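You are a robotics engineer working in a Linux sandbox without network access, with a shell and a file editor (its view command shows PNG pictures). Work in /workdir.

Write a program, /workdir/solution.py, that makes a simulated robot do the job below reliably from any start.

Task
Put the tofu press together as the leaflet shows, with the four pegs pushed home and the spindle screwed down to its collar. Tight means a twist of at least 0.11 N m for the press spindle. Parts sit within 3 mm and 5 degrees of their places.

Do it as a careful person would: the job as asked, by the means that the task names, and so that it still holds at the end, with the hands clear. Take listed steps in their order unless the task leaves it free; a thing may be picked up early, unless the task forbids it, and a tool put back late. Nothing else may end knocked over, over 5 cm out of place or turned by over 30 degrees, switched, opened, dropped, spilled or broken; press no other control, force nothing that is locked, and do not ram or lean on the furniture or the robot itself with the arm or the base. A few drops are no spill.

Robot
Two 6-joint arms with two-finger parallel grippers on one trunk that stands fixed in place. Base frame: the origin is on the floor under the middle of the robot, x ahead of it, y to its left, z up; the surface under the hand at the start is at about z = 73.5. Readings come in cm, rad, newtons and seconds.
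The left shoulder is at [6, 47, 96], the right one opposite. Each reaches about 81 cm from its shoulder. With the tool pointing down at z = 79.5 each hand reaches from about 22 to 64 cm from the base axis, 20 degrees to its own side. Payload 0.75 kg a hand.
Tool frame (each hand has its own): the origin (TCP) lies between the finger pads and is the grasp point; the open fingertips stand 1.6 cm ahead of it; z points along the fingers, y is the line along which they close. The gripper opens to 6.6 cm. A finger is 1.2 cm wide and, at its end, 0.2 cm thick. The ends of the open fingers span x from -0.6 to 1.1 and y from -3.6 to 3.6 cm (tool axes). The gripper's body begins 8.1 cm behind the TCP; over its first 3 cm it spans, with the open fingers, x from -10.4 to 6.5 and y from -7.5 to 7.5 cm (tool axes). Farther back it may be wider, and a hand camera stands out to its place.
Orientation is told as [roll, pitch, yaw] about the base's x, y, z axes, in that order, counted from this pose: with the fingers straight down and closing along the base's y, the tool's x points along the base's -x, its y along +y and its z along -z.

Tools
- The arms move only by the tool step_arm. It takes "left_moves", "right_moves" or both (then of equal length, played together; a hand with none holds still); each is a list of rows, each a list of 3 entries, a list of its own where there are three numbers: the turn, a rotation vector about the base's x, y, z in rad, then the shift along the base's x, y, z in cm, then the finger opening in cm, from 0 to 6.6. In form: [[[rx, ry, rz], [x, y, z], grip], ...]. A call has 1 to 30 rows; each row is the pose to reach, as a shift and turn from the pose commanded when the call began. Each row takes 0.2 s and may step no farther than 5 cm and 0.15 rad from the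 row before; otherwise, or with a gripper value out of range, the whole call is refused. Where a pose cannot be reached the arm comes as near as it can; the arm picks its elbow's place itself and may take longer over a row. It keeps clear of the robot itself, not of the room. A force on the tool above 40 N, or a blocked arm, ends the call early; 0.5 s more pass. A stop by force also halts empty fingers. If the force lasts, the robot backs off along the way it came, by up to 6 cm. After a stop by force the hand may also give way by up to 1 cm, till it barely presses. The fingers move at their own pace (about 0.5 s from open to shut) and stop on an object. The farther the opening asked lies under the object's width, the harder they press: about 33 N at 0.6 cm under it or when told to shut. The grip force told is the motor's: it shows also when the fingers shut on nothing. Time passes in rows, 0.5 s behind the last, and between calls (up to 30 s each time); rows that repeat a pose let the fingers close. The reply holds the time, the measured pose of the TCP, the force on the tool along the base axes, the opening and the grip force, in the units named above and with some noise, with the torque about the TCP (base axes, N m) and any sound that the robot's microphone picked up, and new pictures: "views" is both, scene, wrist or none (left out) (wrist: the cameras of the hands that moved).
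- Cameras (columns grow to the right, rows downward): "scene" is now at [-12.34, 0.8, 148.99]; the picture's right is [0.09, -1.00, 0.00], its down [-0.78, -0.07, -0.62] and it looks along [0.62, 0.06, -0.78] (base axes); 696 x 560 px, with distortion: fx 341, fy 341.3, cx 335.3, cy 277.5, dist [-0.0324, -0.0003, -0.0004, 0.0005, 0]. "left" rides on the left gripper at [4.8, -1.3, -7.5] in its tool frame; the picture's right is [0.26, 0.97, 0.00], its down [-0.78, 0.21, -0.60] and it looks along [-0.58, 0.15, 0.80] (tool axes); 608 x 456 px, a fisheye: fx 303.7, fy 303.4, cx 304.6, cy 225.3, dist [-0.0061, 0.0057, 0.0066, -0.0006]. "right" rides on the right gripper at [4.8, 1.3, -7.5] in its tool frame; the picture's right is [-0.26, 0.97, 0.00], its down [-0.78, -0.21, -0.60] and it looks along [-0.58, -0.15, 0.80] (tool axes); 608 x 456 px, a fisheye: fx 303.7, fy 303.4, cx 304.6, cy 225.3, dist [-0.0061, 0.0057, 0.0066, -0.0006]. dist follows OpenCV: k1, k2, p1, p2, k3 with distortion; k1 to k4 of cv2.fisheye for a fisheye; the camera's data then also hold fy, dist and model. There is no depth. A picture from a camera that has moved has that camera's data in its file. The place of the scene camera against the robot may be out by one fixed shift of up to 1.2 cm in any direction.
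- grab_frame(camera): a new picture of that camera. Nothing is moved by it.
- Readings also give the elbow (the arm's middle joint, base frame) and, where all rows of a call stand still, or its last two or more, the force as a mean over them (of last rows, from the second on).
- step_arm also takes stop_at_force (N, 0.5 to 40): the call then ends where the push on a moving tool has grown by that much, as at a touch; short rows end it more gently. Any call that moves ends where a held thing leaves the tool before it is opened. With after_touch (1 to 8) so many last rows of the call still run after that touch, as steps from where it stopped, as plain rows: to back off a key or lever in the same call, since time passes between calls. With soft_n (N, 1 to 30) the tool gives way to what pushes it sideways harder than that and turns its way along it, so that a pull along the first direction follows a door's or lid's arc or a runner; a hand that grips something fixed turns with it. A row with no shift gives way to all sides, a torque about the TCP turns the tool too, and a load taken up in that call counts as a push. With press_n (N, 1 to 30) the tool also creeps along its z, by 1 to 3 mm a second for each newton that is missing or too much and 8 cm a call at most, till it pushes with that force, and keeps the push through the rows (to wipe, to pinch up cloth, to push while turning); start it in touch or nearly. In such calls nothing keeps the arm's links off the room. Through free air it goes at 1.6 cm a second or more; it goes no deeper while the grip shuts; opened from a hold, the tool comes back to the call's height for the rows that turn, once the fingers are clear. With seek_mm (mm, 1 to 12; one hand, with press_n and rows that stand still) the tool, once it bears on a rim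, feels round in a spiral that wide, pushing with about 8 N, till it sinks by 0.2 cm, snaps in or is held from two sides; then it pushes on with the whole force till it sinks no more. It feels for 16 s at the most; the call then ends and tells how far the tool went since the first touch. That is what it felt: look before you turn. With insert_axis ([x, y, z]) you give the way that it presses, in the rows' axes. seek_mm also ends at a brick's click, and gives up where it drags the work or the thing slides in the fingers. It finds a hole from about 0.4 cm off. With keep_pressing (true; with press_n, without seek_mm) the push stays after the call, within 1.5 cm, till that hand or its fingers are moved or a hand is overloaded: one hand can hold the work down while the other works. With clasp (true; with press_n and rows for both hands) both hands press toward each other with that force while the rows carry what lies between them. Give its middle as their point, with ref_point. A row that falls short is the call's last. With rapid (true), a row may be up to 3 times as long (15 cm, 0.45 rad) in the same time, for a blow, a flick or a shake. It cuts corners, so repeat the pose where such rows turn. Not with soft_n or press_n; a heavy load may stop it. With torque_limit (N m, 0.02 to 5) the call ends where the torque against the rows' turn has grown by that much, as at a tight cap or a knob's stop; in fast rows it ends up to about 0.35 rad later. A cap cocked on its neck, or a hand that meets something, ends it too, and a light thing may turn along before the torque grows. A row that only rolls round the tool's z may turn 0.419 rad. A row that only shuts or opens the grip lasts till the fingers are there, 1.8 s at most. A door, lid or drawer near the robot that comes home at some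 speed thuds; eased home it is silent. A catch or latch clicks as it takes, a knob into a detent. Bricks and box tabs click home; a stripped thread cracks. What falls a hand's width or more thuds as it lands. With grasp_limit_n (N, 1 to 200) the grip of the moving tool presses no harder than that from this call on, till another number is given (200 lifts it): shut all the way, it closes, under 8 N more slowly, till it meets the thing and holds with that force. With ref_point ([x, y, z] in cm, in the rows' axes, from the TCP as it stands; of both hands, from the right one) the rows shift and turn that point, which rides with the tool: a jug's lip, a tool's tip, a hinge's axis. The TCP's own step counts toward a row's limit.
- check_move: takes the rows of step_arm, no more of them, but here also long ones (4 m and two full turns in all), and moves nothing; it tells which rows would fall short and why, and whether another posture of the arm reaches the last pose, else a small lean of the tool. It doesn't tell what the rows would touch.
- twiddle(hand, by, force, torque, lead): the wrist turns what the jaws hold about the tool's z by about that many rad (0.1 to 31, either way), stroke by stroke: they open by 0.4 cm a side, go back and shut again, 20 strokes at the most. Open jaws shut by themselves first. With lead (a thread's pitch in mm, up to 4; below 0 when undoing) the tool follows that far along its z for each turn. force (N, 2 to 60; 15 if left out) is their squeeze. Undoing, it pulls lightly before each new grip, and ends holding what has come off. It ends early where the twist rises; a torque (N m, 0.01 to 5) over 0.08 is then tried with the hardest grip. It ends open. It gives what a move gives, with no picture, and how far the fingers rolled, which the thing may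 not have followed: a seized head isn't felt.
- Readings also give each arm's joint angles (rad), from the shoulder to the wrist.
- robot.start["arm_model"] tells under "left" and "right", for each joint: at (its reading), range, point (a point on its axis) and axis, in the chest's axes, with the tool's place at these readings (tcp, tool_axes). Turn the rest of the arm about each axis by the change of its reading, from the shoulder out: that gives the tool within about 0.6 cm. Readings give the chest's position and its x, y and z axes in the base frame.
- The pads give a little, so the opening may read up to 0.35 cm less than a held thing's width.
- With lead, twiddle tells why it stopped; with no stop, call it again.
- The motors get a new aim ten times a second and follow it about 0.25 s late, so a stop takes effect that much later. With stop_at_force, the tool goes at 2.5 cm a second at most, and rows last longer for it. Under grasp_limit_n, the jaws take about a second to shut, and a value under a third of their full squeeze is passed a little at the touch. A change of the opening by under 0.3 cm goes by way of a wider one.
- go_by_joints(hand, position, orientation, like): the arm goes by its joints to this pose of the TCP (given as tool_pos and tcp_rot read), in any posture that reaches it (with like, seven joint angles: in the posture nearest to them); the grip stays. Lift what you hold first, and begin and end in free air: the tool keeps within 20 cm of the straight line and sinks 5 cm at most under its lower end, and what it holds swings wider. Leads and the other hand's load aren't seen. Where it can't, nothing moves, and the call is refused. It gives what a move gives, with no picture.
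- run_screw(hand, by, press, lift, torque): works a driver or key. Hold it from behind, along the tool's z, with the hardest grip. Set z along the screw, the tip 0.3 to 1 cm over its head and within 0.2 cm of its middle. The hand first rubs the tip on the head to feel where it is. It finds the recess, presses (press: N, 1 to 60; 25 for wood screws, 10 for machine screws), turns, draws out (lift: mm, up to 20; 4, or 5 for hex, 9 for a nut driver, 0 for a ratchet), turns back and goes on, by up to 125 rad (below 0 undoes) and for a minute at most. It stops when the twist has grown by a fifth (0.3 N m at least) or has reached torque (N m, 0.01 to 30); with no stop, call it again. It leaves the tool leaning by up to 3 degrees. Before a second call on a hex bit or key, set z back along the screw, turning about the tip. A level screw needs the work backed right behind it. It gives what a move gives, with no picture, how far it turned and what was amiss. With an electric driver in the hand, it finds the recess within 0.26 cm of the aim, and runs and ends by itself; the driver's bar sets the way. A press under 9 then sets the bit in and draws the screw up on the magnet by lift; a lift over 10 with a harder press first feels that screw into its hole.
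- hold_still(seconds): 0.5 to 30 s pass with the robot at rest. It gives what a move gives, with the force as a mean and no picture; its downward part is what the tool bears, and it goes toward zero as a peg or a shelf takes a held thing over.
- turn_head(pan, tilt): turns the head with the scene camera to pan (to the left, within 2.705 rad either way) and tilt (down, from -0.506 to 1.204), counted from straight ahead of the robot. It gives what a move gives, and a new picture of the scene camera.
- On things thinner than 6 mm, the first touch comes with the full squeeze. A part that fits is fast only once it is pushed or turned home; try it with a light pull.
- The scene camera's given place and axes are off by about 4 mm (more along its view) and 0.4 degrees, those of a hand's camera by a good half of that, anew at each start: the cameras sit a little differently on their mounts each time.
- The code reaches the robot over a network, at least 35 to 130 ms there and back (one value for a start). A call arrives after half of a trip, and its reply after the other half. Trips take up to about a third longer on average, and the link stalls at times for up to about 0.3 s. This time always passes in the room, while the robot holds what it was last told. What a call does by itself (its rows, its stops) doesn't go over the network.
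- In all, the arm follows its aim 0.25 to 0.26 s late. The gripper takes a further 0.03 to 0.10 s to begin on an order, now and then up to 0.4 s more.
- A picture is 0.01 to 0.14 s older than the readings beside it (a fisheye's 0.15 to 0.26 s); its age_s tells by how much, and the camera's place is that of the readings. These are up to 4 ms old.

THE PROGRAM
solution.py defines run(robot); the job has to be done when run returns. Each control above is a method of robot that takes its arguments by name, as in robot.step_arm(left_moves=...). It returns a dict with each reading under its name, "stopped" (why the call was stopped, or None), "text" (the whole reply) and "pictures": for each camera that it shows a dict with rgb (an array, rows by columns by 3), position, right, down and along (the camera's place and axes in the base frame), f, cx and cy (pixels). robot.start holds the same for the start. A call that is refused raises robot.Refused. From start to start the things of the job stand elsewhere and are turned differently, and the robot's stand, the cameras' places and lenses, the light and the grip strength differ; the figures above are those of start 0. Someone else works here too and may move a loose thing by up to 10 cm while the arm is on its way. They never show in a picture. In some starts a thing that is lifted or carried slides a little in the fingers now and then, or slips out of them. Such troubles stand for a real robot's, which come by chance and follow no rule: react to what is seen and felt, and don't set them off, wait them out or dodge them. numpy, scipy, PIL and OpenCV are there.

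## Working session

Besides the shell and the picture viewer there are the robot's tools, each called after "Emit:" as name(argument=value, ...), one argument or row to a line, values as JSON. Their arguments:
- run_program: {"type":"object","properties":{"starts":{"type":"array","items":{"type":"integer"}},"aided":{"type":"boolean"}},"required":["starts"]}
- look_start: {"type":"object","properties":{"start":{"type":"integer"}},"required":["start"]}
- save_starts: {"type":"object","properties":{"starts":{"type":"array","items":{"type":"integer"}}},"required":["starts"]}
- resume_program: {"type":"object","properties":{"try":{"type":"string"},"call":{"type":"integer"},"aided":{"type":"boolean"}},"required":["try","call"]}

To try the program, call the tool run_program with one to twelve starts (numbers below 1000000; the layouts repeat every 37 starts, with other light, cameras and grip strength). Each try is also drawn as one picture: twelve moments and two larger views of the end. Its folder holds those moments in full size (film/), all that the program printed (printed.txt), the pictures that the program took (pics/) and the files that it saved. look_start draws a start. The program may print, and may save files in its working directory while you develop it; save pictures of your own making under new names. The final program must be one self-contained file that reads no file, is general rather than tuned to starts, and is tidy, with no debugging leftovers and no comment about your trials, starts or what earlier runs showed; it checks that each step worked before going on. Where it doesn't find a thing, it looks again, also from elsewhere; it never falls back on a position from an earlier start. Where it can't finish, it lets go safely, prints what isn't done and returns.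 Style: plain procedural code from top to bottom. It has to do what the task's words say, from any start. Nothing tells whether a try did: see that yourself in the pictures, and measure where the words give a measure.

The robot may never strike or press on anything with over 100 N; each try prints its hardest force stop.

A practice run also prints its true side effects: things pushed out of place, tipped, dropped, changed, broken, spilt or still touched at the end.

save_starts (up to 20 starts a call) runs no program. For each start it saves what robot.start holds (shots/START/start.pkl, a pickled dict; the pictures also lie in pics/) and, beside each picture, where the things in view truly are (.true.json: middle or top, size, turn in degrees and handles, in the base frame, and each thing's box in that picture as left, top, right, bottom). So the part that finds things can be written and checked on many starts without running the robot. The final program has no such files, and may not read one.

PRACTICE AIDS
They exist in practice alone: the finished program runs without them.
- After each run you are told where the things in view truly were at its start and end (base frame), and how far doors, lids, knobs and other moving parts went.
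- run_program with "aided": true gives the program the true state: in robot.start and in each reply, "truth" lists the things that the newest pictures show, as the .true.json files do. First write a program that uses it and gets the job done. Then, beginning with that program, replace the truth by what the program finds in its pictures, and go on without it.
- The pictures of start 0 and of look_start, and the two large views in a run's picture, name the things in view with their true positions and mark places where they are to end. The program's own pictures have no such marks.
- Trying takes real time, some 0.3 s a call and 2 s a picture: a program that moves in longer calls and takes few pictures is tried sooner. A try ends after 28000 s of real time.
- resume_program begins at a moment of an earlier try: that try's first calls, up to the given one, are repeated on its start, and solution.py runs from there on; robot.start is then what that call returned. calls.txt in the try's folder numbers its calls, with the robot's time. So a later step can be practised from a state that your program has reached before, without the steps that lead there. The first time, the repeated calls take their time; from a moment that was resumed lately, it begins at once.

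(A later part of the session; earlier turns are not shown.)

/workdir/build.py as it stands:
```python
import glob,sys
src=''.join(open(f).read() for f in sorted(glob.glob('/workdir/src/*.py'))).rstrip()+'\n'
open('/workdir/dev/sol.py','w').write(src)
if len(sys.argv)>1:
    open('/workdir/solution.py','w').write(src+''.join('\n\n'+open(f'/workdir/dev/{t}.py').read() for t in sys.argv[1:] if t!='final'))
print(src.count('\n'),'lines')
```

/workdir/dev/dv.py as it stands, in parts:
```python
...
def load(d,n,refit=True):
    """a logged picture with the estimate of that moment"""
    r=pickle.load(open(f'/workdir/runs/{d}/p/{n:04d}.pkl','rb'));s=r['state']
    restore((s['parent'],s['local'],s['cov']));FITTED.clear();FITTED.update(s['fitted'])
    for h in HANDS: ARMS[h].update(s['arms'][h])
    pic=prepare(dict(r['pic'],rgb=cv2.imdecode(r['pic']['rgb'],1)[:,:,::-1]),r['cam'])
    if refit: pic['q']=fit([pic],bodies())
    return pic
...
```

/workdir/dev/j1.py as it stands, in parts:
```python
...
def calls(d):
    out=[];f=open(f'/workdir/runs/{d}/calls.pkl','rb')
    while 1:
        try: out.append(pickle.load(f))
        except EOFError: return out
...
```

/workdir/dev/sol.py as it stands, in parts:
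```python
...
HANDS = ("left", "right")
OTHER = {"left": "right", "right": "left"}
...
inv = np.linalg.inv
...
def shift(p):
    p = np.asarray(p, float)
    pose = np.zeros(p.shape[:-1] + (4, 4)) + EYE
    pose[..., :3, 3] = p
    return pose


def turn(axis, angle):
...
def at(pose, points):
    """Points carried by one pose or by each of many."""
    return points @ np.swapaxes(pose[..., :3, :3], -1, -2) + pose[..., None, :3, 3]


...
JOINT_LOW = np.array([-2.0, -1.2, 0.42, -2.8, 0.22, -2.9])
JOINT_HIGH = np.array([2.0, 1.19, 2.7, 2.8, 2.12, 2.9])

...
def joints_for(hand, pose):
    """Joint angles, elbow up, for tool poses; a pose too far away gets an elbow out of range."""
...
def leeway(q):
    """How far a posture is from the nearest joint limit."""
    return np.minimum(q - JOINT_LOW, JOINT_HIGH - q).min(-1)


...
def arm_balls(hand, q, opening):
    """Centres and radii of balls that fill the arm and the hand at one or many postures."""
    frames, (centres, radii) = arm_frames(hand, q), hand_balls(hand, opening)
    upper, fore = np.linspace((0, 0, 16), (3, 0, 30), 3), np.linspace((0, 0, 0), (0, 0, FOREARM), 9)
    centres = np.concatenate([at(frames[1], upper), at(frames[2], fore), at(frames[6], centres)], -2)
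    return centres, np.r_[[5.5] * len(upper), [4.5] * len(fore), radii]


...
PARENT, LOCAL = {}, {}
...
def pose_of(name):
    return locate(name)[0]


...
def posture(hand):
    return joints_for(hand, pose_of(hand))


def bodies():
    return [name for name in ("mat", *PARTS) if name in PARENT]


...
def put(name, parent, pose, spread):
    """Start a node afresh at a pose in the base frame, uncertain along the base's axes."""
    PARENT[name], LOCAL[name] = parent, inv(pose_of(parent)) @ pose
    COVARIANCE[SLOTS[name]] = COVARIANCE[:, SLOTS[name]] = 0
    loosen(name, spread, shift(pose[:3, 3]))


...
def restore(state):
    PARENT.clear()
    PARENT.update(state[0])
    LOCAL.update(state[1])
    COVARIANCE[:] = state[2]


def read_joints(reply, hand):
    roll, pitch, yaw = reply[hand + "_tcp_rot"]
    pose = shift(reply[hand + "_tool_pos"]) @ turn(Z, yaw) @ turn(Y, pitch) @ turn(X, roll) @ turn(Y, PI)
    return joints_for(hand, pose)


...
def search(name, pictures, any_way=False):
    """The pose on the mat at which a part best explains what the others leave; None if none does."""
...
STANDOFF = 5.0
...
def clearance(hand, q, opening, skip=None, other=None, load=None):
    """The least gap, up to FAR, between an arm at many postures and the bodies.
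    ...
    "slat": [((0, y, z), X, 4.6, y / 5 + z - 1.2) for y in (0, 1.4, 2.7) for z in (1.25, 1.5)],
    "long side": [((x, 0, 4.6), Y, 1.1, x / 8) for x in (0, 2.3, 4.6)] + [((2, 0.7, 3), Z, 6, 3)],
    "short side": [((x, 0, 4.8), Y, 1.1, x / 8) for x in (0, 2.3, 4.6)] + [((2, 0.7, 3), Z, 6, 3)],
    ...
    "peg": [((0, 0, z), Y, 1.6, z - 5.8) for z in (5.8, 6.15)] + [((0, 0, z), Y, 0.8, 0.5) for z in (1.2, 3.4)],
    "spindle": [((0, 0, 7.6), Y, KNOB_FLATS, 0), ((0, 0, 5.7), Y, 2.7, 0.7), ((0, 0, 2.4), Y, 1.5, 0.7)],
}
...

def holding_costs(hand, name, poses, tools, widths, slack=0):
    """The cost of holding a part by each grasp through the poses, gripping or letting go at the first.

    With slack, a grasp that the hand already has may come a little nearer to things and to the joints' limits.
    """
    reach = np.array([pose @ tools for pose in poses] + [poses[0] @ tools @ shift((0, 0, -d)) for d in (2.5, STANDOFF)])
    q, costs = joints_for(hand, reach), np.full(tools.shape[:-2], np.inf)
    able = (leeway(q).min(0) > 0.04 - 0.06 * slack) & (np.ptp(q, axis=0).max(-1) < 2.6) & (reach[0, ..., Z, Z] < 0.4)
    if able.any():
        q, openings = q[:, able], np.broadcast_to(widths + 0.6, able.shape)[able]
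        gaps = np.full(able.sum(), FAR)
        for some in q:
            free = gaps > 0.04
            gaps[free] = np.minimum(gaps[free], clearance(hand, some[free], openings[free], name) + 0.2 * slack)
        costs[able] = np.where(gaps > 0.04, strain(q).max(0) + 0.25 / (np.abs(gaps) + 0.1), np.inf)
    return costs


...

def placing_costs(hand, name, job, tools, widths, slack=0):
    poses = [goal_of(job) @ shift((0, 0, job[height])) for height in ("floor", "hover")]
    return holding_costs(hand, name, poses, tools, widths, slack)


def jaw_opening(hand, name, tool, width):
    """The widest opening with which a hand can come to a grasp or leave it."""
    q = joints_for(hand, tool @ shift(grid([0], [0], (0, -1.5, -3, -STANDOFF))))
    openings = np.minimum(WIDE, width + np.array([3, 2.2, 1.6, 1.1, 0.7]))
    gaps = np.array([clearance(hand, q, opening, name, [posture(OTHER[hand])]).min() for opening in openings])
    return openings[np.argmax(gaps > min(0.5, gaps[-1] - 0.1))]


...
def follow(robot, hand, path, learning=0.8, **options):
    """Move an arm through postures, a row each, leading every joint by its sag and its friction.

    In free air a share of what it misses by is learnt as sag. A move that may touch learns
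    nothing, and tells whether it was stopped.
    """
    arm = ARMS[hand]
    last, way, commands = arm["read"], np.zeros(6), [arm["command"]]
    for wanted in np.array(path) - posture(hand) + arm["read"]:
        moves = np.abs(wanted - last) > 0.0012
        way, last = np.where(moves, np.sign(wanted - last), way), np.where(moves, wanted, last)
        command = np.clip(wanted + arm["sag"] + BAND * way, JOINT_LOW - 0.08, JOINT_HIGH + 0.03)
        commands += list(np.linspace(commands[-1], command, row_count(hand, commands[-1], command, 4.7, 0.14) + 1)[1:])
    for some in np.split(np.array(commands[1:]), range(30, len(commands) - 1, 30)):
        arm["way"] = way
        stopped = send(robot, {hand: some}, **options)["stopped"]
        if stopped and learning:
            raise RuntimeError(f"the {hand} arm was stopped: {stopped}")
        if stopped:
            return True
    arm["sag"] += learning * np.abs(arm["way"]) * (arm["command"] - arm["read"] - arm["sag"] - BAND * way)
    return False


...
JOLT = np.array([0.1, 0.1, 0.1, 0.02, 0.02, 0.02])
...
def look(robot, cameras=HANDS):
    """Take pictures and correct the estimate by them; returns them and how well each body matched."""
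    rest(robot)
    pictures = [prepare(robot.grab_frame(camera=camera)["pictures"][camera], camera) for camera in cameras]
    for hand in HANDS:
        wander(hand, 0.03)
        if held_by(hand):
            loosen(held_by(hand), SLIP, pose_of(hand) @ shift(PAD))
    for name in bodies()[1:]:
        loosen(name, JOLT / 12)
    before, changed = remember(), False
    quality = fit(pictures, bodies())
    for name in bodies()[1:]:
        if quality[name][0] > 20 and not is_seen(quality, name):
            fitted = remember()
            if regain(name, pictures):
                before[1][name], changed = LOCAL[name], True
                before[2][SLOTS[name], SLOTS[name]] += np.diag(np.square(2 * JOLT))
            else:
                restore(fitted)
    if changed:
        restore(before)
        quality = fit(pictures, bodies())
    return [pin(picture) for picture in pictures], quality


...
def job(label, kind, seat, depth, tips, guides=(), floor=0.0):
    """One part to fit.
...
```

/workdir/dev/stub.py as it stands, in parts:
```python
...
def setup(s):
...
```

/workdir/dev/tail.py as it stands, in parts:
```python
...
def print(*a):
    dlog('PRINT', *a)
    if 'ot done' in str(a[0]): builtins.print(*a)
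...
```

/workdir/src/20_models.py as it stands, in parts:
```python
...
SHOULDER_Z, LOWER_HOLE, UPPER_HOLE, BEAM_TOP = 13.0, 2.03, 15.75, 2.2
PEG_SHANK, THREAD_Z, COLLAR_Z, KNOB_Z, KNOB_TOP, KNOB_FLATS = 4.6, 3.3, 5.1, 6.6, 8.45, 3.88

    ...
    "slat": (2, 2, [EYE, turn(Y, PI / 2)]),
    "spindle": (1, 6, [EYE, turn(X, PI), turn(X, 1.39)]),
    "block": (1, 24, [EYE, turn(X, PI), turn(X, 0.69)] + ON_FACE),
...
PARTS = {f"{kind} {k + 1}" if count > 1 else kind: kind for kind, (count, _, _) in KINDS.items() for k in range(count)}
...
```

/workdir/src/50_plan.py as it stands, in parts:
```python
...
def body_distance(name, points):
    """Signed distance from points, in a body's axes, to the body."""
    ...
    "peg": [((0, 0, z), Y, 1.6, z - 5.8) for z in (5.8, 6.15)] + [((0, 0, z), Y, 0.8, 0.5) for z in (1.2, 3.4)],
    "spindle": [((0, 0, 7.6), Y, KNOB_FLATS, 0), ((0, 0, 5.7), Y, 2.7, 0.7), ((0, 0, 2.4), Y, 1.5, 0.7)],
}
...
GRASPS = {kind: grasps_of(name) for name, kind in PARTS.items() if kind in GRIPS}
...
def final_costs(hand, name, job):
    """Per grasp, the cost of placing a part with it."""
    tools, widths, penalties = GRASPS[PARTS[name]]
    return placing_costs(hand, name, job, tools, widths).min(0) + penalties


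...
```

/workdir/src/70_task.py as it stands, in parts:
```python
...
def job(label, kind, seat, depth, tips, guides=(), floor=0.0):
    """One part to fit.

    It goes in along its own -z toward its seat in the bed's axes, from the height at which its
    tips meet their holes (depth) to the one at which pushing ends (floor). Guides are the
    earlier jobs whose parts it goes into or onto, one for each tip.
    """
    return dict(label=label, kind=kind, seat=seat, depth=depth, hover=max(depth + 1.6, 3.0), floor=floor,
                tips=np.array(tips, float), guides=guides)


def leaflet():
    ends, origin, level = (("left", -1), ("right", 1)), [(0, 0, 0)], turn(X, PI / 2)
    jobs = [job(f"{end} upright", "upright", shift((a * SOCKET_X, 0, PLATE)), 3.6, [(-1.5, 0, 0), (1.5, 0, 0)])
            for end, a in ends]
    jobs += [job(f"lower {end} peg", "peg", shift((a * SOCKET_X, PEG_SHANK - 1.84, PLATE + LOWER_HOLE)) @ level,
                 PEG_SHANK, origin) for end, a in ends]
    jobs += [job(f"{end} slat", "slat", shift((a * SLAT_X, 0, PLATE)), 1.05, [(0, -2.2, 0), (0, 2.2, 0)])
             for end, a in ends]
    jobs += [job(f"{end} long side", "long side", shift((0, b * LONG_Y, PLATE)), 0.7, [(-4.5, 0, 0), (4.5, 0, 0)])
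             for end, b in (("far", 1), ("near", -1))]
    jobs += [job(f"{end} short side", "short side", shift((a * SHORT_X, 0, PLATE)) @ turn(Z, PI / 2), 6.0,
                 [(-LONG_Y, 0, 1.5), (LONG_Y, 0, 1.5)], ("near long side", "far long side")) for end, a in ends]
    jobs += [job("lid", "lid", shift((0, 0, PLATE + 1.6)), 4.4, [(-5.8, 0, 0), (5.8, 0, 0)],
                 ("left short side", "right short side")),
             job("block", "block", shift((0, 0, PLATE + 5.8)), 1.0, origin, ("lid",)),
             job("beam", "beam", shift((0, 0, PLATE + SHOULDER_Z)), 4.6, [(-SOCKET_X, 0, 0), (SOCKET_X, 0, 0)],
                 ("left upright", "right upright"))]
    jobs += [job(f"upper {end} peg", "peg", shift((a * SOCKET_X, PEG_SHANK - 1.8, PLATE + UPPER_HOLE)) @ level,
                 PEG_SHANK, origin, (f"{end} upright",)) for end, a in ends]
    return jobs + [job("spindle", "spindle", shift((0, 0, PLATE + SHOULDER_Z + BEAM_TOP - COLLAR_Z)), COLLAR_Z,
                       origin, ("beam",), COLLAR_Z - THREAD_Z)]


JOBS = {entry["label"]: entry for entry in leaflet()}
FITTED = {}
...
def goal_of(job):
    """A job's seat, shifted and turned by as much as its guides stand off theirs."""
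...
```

```bash
cd /workdir && python - <<'E'
import re
def sub(f,a,b,n=1):
    s=open('src/'+f).read();assert a in s,(f,a);open('src/'+f,'w').write(s.replace(a,b) if n==0 else s.replace(a,b,n))
sub('20_models.py','PEG_SHANK, THREAD_Z, COLLAR_Z, KNOB_Z, KNOB_TOP, KNOB_FLATS = 4.6, 3.3, 5.1, 6.6, 8.45, 3.88','PEG_SHANK, THREAD_Z, COLLAR_Z, KNOB_Z, KNOB_TOP, KNOB_FLATS, KNOB_WIDTH = 4.6, 3.05, 5.1, 6.6, 8.45, 3.88, 4.3')
sub('20_models.py','"spindle": (1, 6,','"spindle": (1, 24,')
sub('50_plan.py','KNOB_FLATS','KNOB_WIDTH',0)
sub('70_task.py','KNOB_FLATS','KNOB_WIDTH',0)
sub('70_task.py','hover=max(depth + 1.6, 3.0)','hover=depth + 2.6')
sub('70_task.py','PEG_SHANK, origin, (f"{end} upright",))','PEG_SHANK - 0.8, origin, (f"{end} upright",))')
E
python build.py; cd dev; cat > q6.py <<'E'
from stub import *
r=setup(1)
for n in list(PARTS):
    if n!='bed': del PARENT[n]
def costs(x,y,yaw):
    FITTED.clear()
    for n in list(PARTS): PARENT.pop(n,None)
    put('bed','mat',shift((x,y,74.7))@turn(Z,np.radians(yaw-90)),JOLT);o=[]
    for j in JOBS.values():
        n=next(n for n in PARTS if PARTS[n]==j['kind'] and n not in PARENT)
        put(n,'bed',goal_of(j),JOLT);o.append(min(final_costs(h,n,j).min() for h in HANDS) if j['kind'] not in('peg','block','spindle') else 0);FITTED[j['label']]=n
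    return np.array(o)
L=list(JOBS)
for yaw in (0,12):
  for x in (42,45,48,50,52):
    print(yaw,x,' | '.join('%d: %.1f %s'%(y,c.max(),''.join(w[0] for w in L[c.argmax()].split())) for y in (-5,0,5,12) for c in [costs(x,y,yaw)]),flush=True)
s=pickle.load(open(f'/workdir/runs/009_start44/end.pkl','rb'));restore((s['parent'],s['local'],s['cov']))
tools,w,p=GRASPS['beam'];q=joints_for('left',pose_of('beam')@tools);ok=(leeway(q)>.04)&(w>3);print(ok.sum(),pose_of('beam'),pose_of('mat')[:3,3])
for qq,t in list(zip(q[ok],tools[ok]))[:12]:
    c,rr=arm_balls('left',qq,4.2);print(t[:3,3].round(1),t[:3,2].round(1),qq.round(2),[(n,round((body_distance(n,at(inv(pose_of(n)),c))-rr).min(),1)) for n in bodies() if n!='beam' and (body_distance(n,at(inv(pose_of(n)),c))-rr).min()<.5])
c=pickle.load(open('/workdir/runs/009_start44/calls.pkl','rb'))
f=open('/workdir/runs/009_start44/calls.pkl','rb')
while True:
    c=pickle.load(f)
    if c['k']=='grab_frame': print(list(c['r']));break
E
python q6.py 2>&1 | sed 's/np.float64//g'; ./lg 009_start82 508 564 "LOOK" | cut -c1-200 | tail -8
```

```text
1793 lines
0 42 -5: 1.0 rs | 0: 1.0 rs | 5: 1.0 rs | 12: 1.0 rs
0 45 -5: 1.0 rs | 0: 1.0 rs | 5: 1.0 rs | 12: 1.0 rs
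0 48 -5: 1.0 rs | 0: inf fls | 5: 1.0 rs | 12: 1.0 lss
0 50 -5: 1.1 fls | 0: inf fls | 5: 1.1 fls | 12: 1.0 lss
0 52 -5: inf fls | 0: inf fls | 5: inf fls | 12: 1.1 lss
12 42 -5: 1.1 rss | 0: 1.0 rs | 5: 1.0 rs | 12: 1.0 rs
12 45 -5: 1.2 rss | 0: 1.0 rs | 5: 1.0 rs | 12: 1.0 rs
12 48 -5: 2.1 fls | 0: 1.7 l | 5: 1.0 rs | 12: 1.0 rs
12 50 -5: inf fls | 0: 2.0 fls | 5: 1.2 rs | 12: 1.0 rs
12 52 -5: inf fls | 0: inf fls | 5: 1.7 l | 12: 1.0 rs
0 [[ 0.052 -0.999  0.004 61.664]
 [ 0.999  0.052 -0.002 13.541]
 [ 0.001  0.004  1.    74.962]
 [ 0.     0.     0.     1.   ]] [57.119  1.807 74.972]
['stopped', 'text', 'taken', 'truth']
 523 527.7 LOOK l 0.1s bed:39/0.71 block:89/0.84 bed [-8.52 0.02 90.01] 
 528 532.1 LOOK l 0.1s bed:17/0.71 block:85/0.84 bed [-8.51 0.03 89.99] 
 536 545.2 LOOK lr 0.2s bed:199/0.58 block:120/0.69 bed [-8.5 0.02 89.99] mis[-0.1 0.07 2.51][0.1 1. 0.3]
 543 551.4 LOOK lr 0.2s bed:198/0.59 block:125/0.72 bed [-8.49 0.01 89.97] mis[0.12 0.05 1.36][-0.1 0.1 -0.]
 550 557.5 LOOK lr 0.2s bed:199/0.58 block:127/0.74 bed [-8.49 0.01 89.95] mis[-0.07 -0.04 1.42][0.1 0. -0.]
 554 559.8 LOOK lr 0.2s bed:200/0.59 block:112/0.69 bed [-8.48 0.01 89.92] mis[-0.02 0.02 0.43][-0.3 0.2 0.1]
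 558 562.0 LOOK lr 0.2s bed:195/0.59 block:119/0.69 bed [-8.47 0.01 89.87] mis[0.08 -0. 0.04][-0.3 -0.3 0.]
 564 566.5 LOOK lr 0.3s bed:234/0.61 block:145/0.72 bed [-8.48 0. 89.86] mis[0.06 -0.03 0.02][0.1 0.1 -0.1]
```

```bash
cd /workdir/dev; cat > q7.py <<'E'
from stub import *
r=setup(1)
s=pickle.load(open(f'/workdir/runs/009_start44/end.pkl','rb'));restore((s['parent'],s['local'],s['cov']))
tools,w,p=GRASPS['beam'];q=joints_for('left',pose_of('beam')@tools);L=leeway(q)-9*(w<3)
for k in np.argsort(-L,axis=None)[:8]:
    k=np.unravel_index(k,L.shape);qq=q[k];t=tools[k]
    c,rr=arm_balls('left',qq,4.2);print(t[:3,3].round(1),t[:3,2].round(1),qq.round(2),[(n,float(round((body_distance(n,at(inv(pose_of(n)),c))-rr).min(),1))) for n in bodies() if n!='beam' and (body_distance(n,at(inv(pose_of(n)),c))-rr).min()<.5])
for k,(t,w,p) in GRASPS.items(): print(k,[(float(a),int((p==a).sum())) for a in np.unique(p).round(9) ],len(w))
t=tools[0][(p>2.1)];print(np.degrees(np.arctan2(t[:,0,2],-t[:,2,2])).round())
E
python q7.py | cut -c1-200
```

```text
[8.6 0.  1.7] [-0.5  0.  -0.9] [-0.26  1.16  0.7  -0.55  1.22 -1.6 ] [('mat', 0.1)]
[ 8. -0.  2.] [-0.5  0.  -0.9] [-0.27  1.16  0.69 -0.54  1.23  1.53] [('mat', 0.2)]
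[ 8.2 -0.   2. ] [-0.6  0.  -0.8] [-0.22  1.16  0.75 -0.74  1.21  1.67] [('mat', 0.2)]
[8.6 0.  1.6] [-0.6  0.  -0.8] [-0.21  1.17  0.76 -0.75  1.21 -1.46] [('mat', 0.1)]
[8.5 0.  1.8] [-0.3  0.  -0.9] [-0.31  1.18  0.6  -0.35  1.29 -1.75] [('mat', 0.1)]
[ 7.9 -0.   2. ] [-0.3  0.  -0.9] [-0.32  1.19  0.57 -0.35  1.3   1.38] [('mat', 0.2)]
[ 8.3 -0.   2. ] [-0.8  0.  -0.6] [-0.17  1.2   0.77 -0.94  1.23  1.81] [('mat', 0.1), ('short side 2', 0.5)]
[ 5.2 -0.   2. ] [-0.6  0.  -0.8] [-0.27  1.2   0.68 -0.74  1.2   1.61] [('mat', 0.2)]
beam [(0.0, 34), (0.208333333, 0), (0.833333333, 0), (2.0, 35), (2.133333333, 0)] 197
long side [(0.0, 38), (0.2875, 54), (0.575, 50), (3.0, 60)] 202
short side [(0.0, 66), (0.2875, 54), (0.575, 53), (3.0, 60)] 233
lid [(0.0, 36), (0.38, 36), (1.5, 38), (2.0, 78)] 188
upright [(0.05, 88), (0.25, 116), (0.45, 108), (0.6, 98)] 410
slat [(0.05, 0), (0.3, 0), (0.33, 0), (0.58, 0), (0.59, 0), (0.84, 0)] 432
spindle [(0.0, 72)] 72
block [(0.0, 72), (0.5, 72), (0.7, 72)] 216
peg [(0.0, 72), (0.35, 0), (0.5, 108)] 252Traceback (most recent call last):
  File "/workdir/dev/q7.py", line 9, in <module>
    t=tools[0][(p>2.1)];print(np.degrees(np.arctan2(t[:,0,2],-t[:,2,2])).round())
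      ~~~~~~~~^^^^^^^^^
IndexError: boolean index did not match indexed array along axis 0; size of axis is 197 but size of corresponding boolean axis is 252
```

```bash
cd /workdir/dev; python - <<'E'
from dv import *
st=pickle.load(open('/workdir/shots/0/start.pkl','rb'))
for h in HANDS:
    m=st['arm_model'][h];print(read_joints(st,h))
    J=m['joints'] if 'joints' in m else m
    print([(round(j['at'],3),j['range']) for j in J])
import glob
lo=np.full(6,9.);hi=-lo;n=0
for f in glob.glob('/workdir/runs/00[79]*/calls.pkl'):
    f=open(f,'rb')
    try:
        while True:
            c=pickle.load(f)
            if c['k']=='step_arm':
                for h in HANDS: q=read_joints(c['r'],h);lo=np.minimum(lo,q);hi=np.maximum(hi,q)
                if 'out of reach' in c['r']['text'] and n<6: n+=1;h=list(c['kw'])[0][:-6];print(h,read_joints(c['r'],h),[l[:150] for l in c['r']['text'].split('\n') if 'out of reach' in l])
    except EOFError: pass
print(lo,hi)
E
grep -h SURVEY ../runs/009*/log.txt | grep -o "\[array.*" | tr -s ' '
```

```text
[-0.922  0.379  1.095 -0.001  1.689 -0.918]
[array([ 20.2 , -7.47, -0.35, -52.24, 4.38, -15.81]), array([-40.72, -9.06, 2.32, 93.46, 17.55, 51.17])]
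[array([-18.89, -3.3 , 4.85, 49.62, -19.9 , 3.24]), array([-6.15, -1.33, -2.07, 12.47, -0.71, 8.41])]
[array([ -8.23, -5.98, -5.41, -18.03, -47.56, -9.19]), array([-10.55, -5.54, 0.84, -2.89, -0.61, -14.11])]
[array([-6.55, 6.77, -7.24, 16.44, 32.82, -1.03]), array([ 14.77, 4.83, 1.27, -45.04, 21.54, -87.28])]
[array([ 19.53, -7.17, -0.26, -55.21, 3.82, -21.27]), array([-39.67, -8.51, 2.89, 94.34, 14.69, 45.94])]
[array([ -8.09, -4.7 , -3.7 , -11.9 , -51.45, -4.3 ]), array([-12.07, -5.62, -0.87, -1.9 , 1.04, -14.67])]
[array([ 12.12, -1.08, -4.65, -13.81, 19.87, 28.62]), array([-21.26, -6.52, 2.06, 59.87, -10.97, 13.31])]
[array([-6.84, 6.36, -8.87, 19.04, 31.75, -0.14]), array([ 15.29, 1.53, 1.96, -47.66, 22.15, -83.57])]Traceback (most recent call last):
  File "<stdin>", line 6, in <module>
TypeError: string indices must be integers, not 'str'
```

```bash
cd /workdir/dev; python - <<'E'
from dv import *
st=pickle.load(open('/workdir/shots/0/start.pkl','rb'))
print(str(st['arm_model']['left'])[:500])
import glob
lo=np.full(6,9.);hi=-lo;n=0
for f in glob.glob('/workdir/runs/00[79]*/calls.pkl'):
    f=open(f,'rb')
    try:
        while True:
            c=pickle.load(f)
            if c['k']=='step_arm':
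                for h in HANDS: q=read_joints(c['r'],h);lo=np.minimum(lo,q);hi=np.maximum(hi,q)
                if 'out of reach' in c['r']['text'] and n<6: n+=1;h=list(c['kw'])[0][:-6];print(h,read_joints(c['r'],h),[l[:150] for l in c['r']['text'].split('\n') if 'out of reach' in l])
    except EOFError: pass
print(lo,hi)
E
```

```text
{'at': [0.92206, 0.38083, 0.0, 1.09293, 0.00087, 1.69018, 0.91769], 'range': [[-3.05433, 3.05433], [-1.81514, 1.22173], [0.0, 0.0], [0.03491, 3.10669], [-3.05433, 3.05433], [-1.8326, 2.19911], [-3.05433, 3.05433]], 'point': [[6.0, 47.0, -4.8], [6.0, 47.0, 0.0], [6.0, 47.0, 0.0], [16.08, 33.71, 25.64], [28.11, 17.85, 27.57], [34.12, 9.91, 28.54], [33.97, 10.1, 18.07]], 'axis': [[0.0, 0.0, -1.0], [0.7968, 0.6042, 0.0], [0.0, 0.0, 0.0], [0.7968, 0.6042, 0.0], [-0.6013, 0.7931, -0.0968], [0.7969, 0.
[-1.528 -0.625  0.387 -2.599  0.354 -2.606] [1.506 1.191 2.549 2.806 2.06  3.038]
```

```bash
cd /workdir && cat > dev/ed.py <<'E'
def sub(f,a,b,n=1):
    import glob
    f=glob.glob(f'/workdir/src/{f}*')[0];s=open(f).read();assert a in s,(f,a);open(f,'w').write(s.replace(a,b) if n==0 else s.replace(a,b,n))
def func(f,name,new):
    """replace a top-level function"""
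    import glob,re
    f=glob.glob(f'/workdir/src/{f}*')[0];s=open(f).read();m=re.search(r'^def '+name+r'\(.*?(?=^[^\s]|\Z)',s,re.S|re.M);assert m,name
    tail=m[0][len(m[0].rstrip('\n')):]
    open(f,'w').write(s[:m.start()]+(new.strip('\n')+tail if new.strip() else '')+s[m.end():])
E
cd dev && python - <<'E'
from ed import *
sub('10','JOINT_HIGH = np.array([2.0, 1.19, 2.7, 2.8, 2.12, 2.9])','JOINT_HIGH = np.array([2.0, 1.22, 2.7, 2.8, 2.12, 2.9])\nJOINT_STOPS = np.array([3.05, 1.22, 3.1, 3.05, 2.19, 3.05])')
sub('60','JOINT_LOW - 0.08, JOINT_HIGH + 0.03','JOINT_LOW - 0.12, JOINT_STOPS')
sub('50','def holding_costs(hand, name, poses, tools, widths, slack=0):','def holding_costs(hand, name, poses, tools, widths, slack=0, standoff=STANDOFF):')
sub('50','''    reach = np.array([pose @ tools for pose in poses] + [poses[0] @ tools @ shift((0, 0, -d)) for d in (2.5, STANDOFF)])
''','''    backs = [poses[0] @ tools @ shift((0, 0, -distance)) for distance in (standoff / 2, standoff)]
    reach = np.array([pose @ tools for pose in poses] + backs)
''')
func('50','placing_costs','''
def placing_costs(hand, name, job, tools, widths, slack=0):
    """The cost of placing a part by each grasp; from the mould's parts the fingers can also leave upward."""
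    poses = [goal_of(job) @ shift((0, 0, job[height])) for height in ("floor", "hover")]
    costs = holding_costs(hand, name, poses, tools, widths, slack)
    if job["kind"] in ("slat", "long side", "short side", "lid"):
        costs = np.minimum(costs, 1 + holding_costs(hand, name, poses, tools, widths, slack, standoff=0))
    return costs
''')
sub('50','''    gaps = np.array([clearance(hand, q, opening, name, [posture(OTHER[hand])]).min() for opening in openings])
    return openings[np.argmax(gaps > min(0.5, gaps[-1] - 0.1))]''','''    gaps = np.array([clearance(hand, q, opening, name, [posture(OTHER[hand])]) for opening in openings])
    return openings[np.argmax((gaps > np.minimum(0.5, gaps[-1] - 0.1)).all(1))]''')
sub('50','((0, 0, 5.7), Y, 2.7, 0.7), ((0, 0, 2.4), Y, 1.5, 0.7)]','((0, 0, 5.3), Y, 2.62, 1), ((0, 0, 1.8), Y, 1.5, 0.7)]')
sub('50','"long side": [((x, 0, 4.6), Y, 1.1, x / 8) for x in (0, 2.3, 4.6)]','"long side": [((x, 0, 4.8), Y, 1.1, x / 8) for x in (0, 1.5, 3, 4.6)]')
E
cd .. && python build.py && cd dev && sed -i '/^s=pickle/,$d; s/(42,45,48,50,52)/(48,50,52,54)/; s/for y in (-5,0,5,12)/for y in (-6,-3,0,3,6,9)/' q6.py && python q6.py; python -c "
from dv import *
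t,w,p=GRASPS['spindle'];print(np.unique(w,return_counts=True))"
```

```text
1799 lines
0 48 -6: 1.0 rs | -3: 1.0 rs | 0: 1.7 fls | 3: 1.0 rs | 6: 1.0 rs | 9: 1.0 rs
0 50 -6: 1.0 rs | -3: 1.7 fls | 0: 3.2 fls | 3: 1.7 fls | 6: 1.0 rs | 9: 1.0 rs
0 52 -6: 1.8 fls | -3: 4.1 fls | 0: inf fls | 3: 4.1 fls | 6: 1.8 fls | 9: 1.0 rs
0 54 -6: inf fls | -3: inf fls | 0: inf fls | 3: inf fls | 6: inf fls | 9: 2.7 fls
12 48 -6: 1.2 rss | -3: 1.6 fls | 0: 1.6 l | 3: 1.0 rs | 6: 1.0 rs | 9: 1.0 rs
12 50 -6: 5.0 fls | -3: 2.0 fls | 0: 1.7 l | 3: 1.4 l | 6: 1.0 rs | 9: 1.0 rs
12 52 -6: inf fls | -3: inf fls | 0: 1.9 fls | 3: 1.6 l | 6: 1.3 rs | 9: 1.1 rss
12 54 -6: inf fls | -3: inf fls | 0: inf fls | 3: 1.9 l | 6: 1.7 rs | 9: 3.0 rss
(array([1.5 , 2.62, 4.3 ]), array([54, 38, 72]))
```

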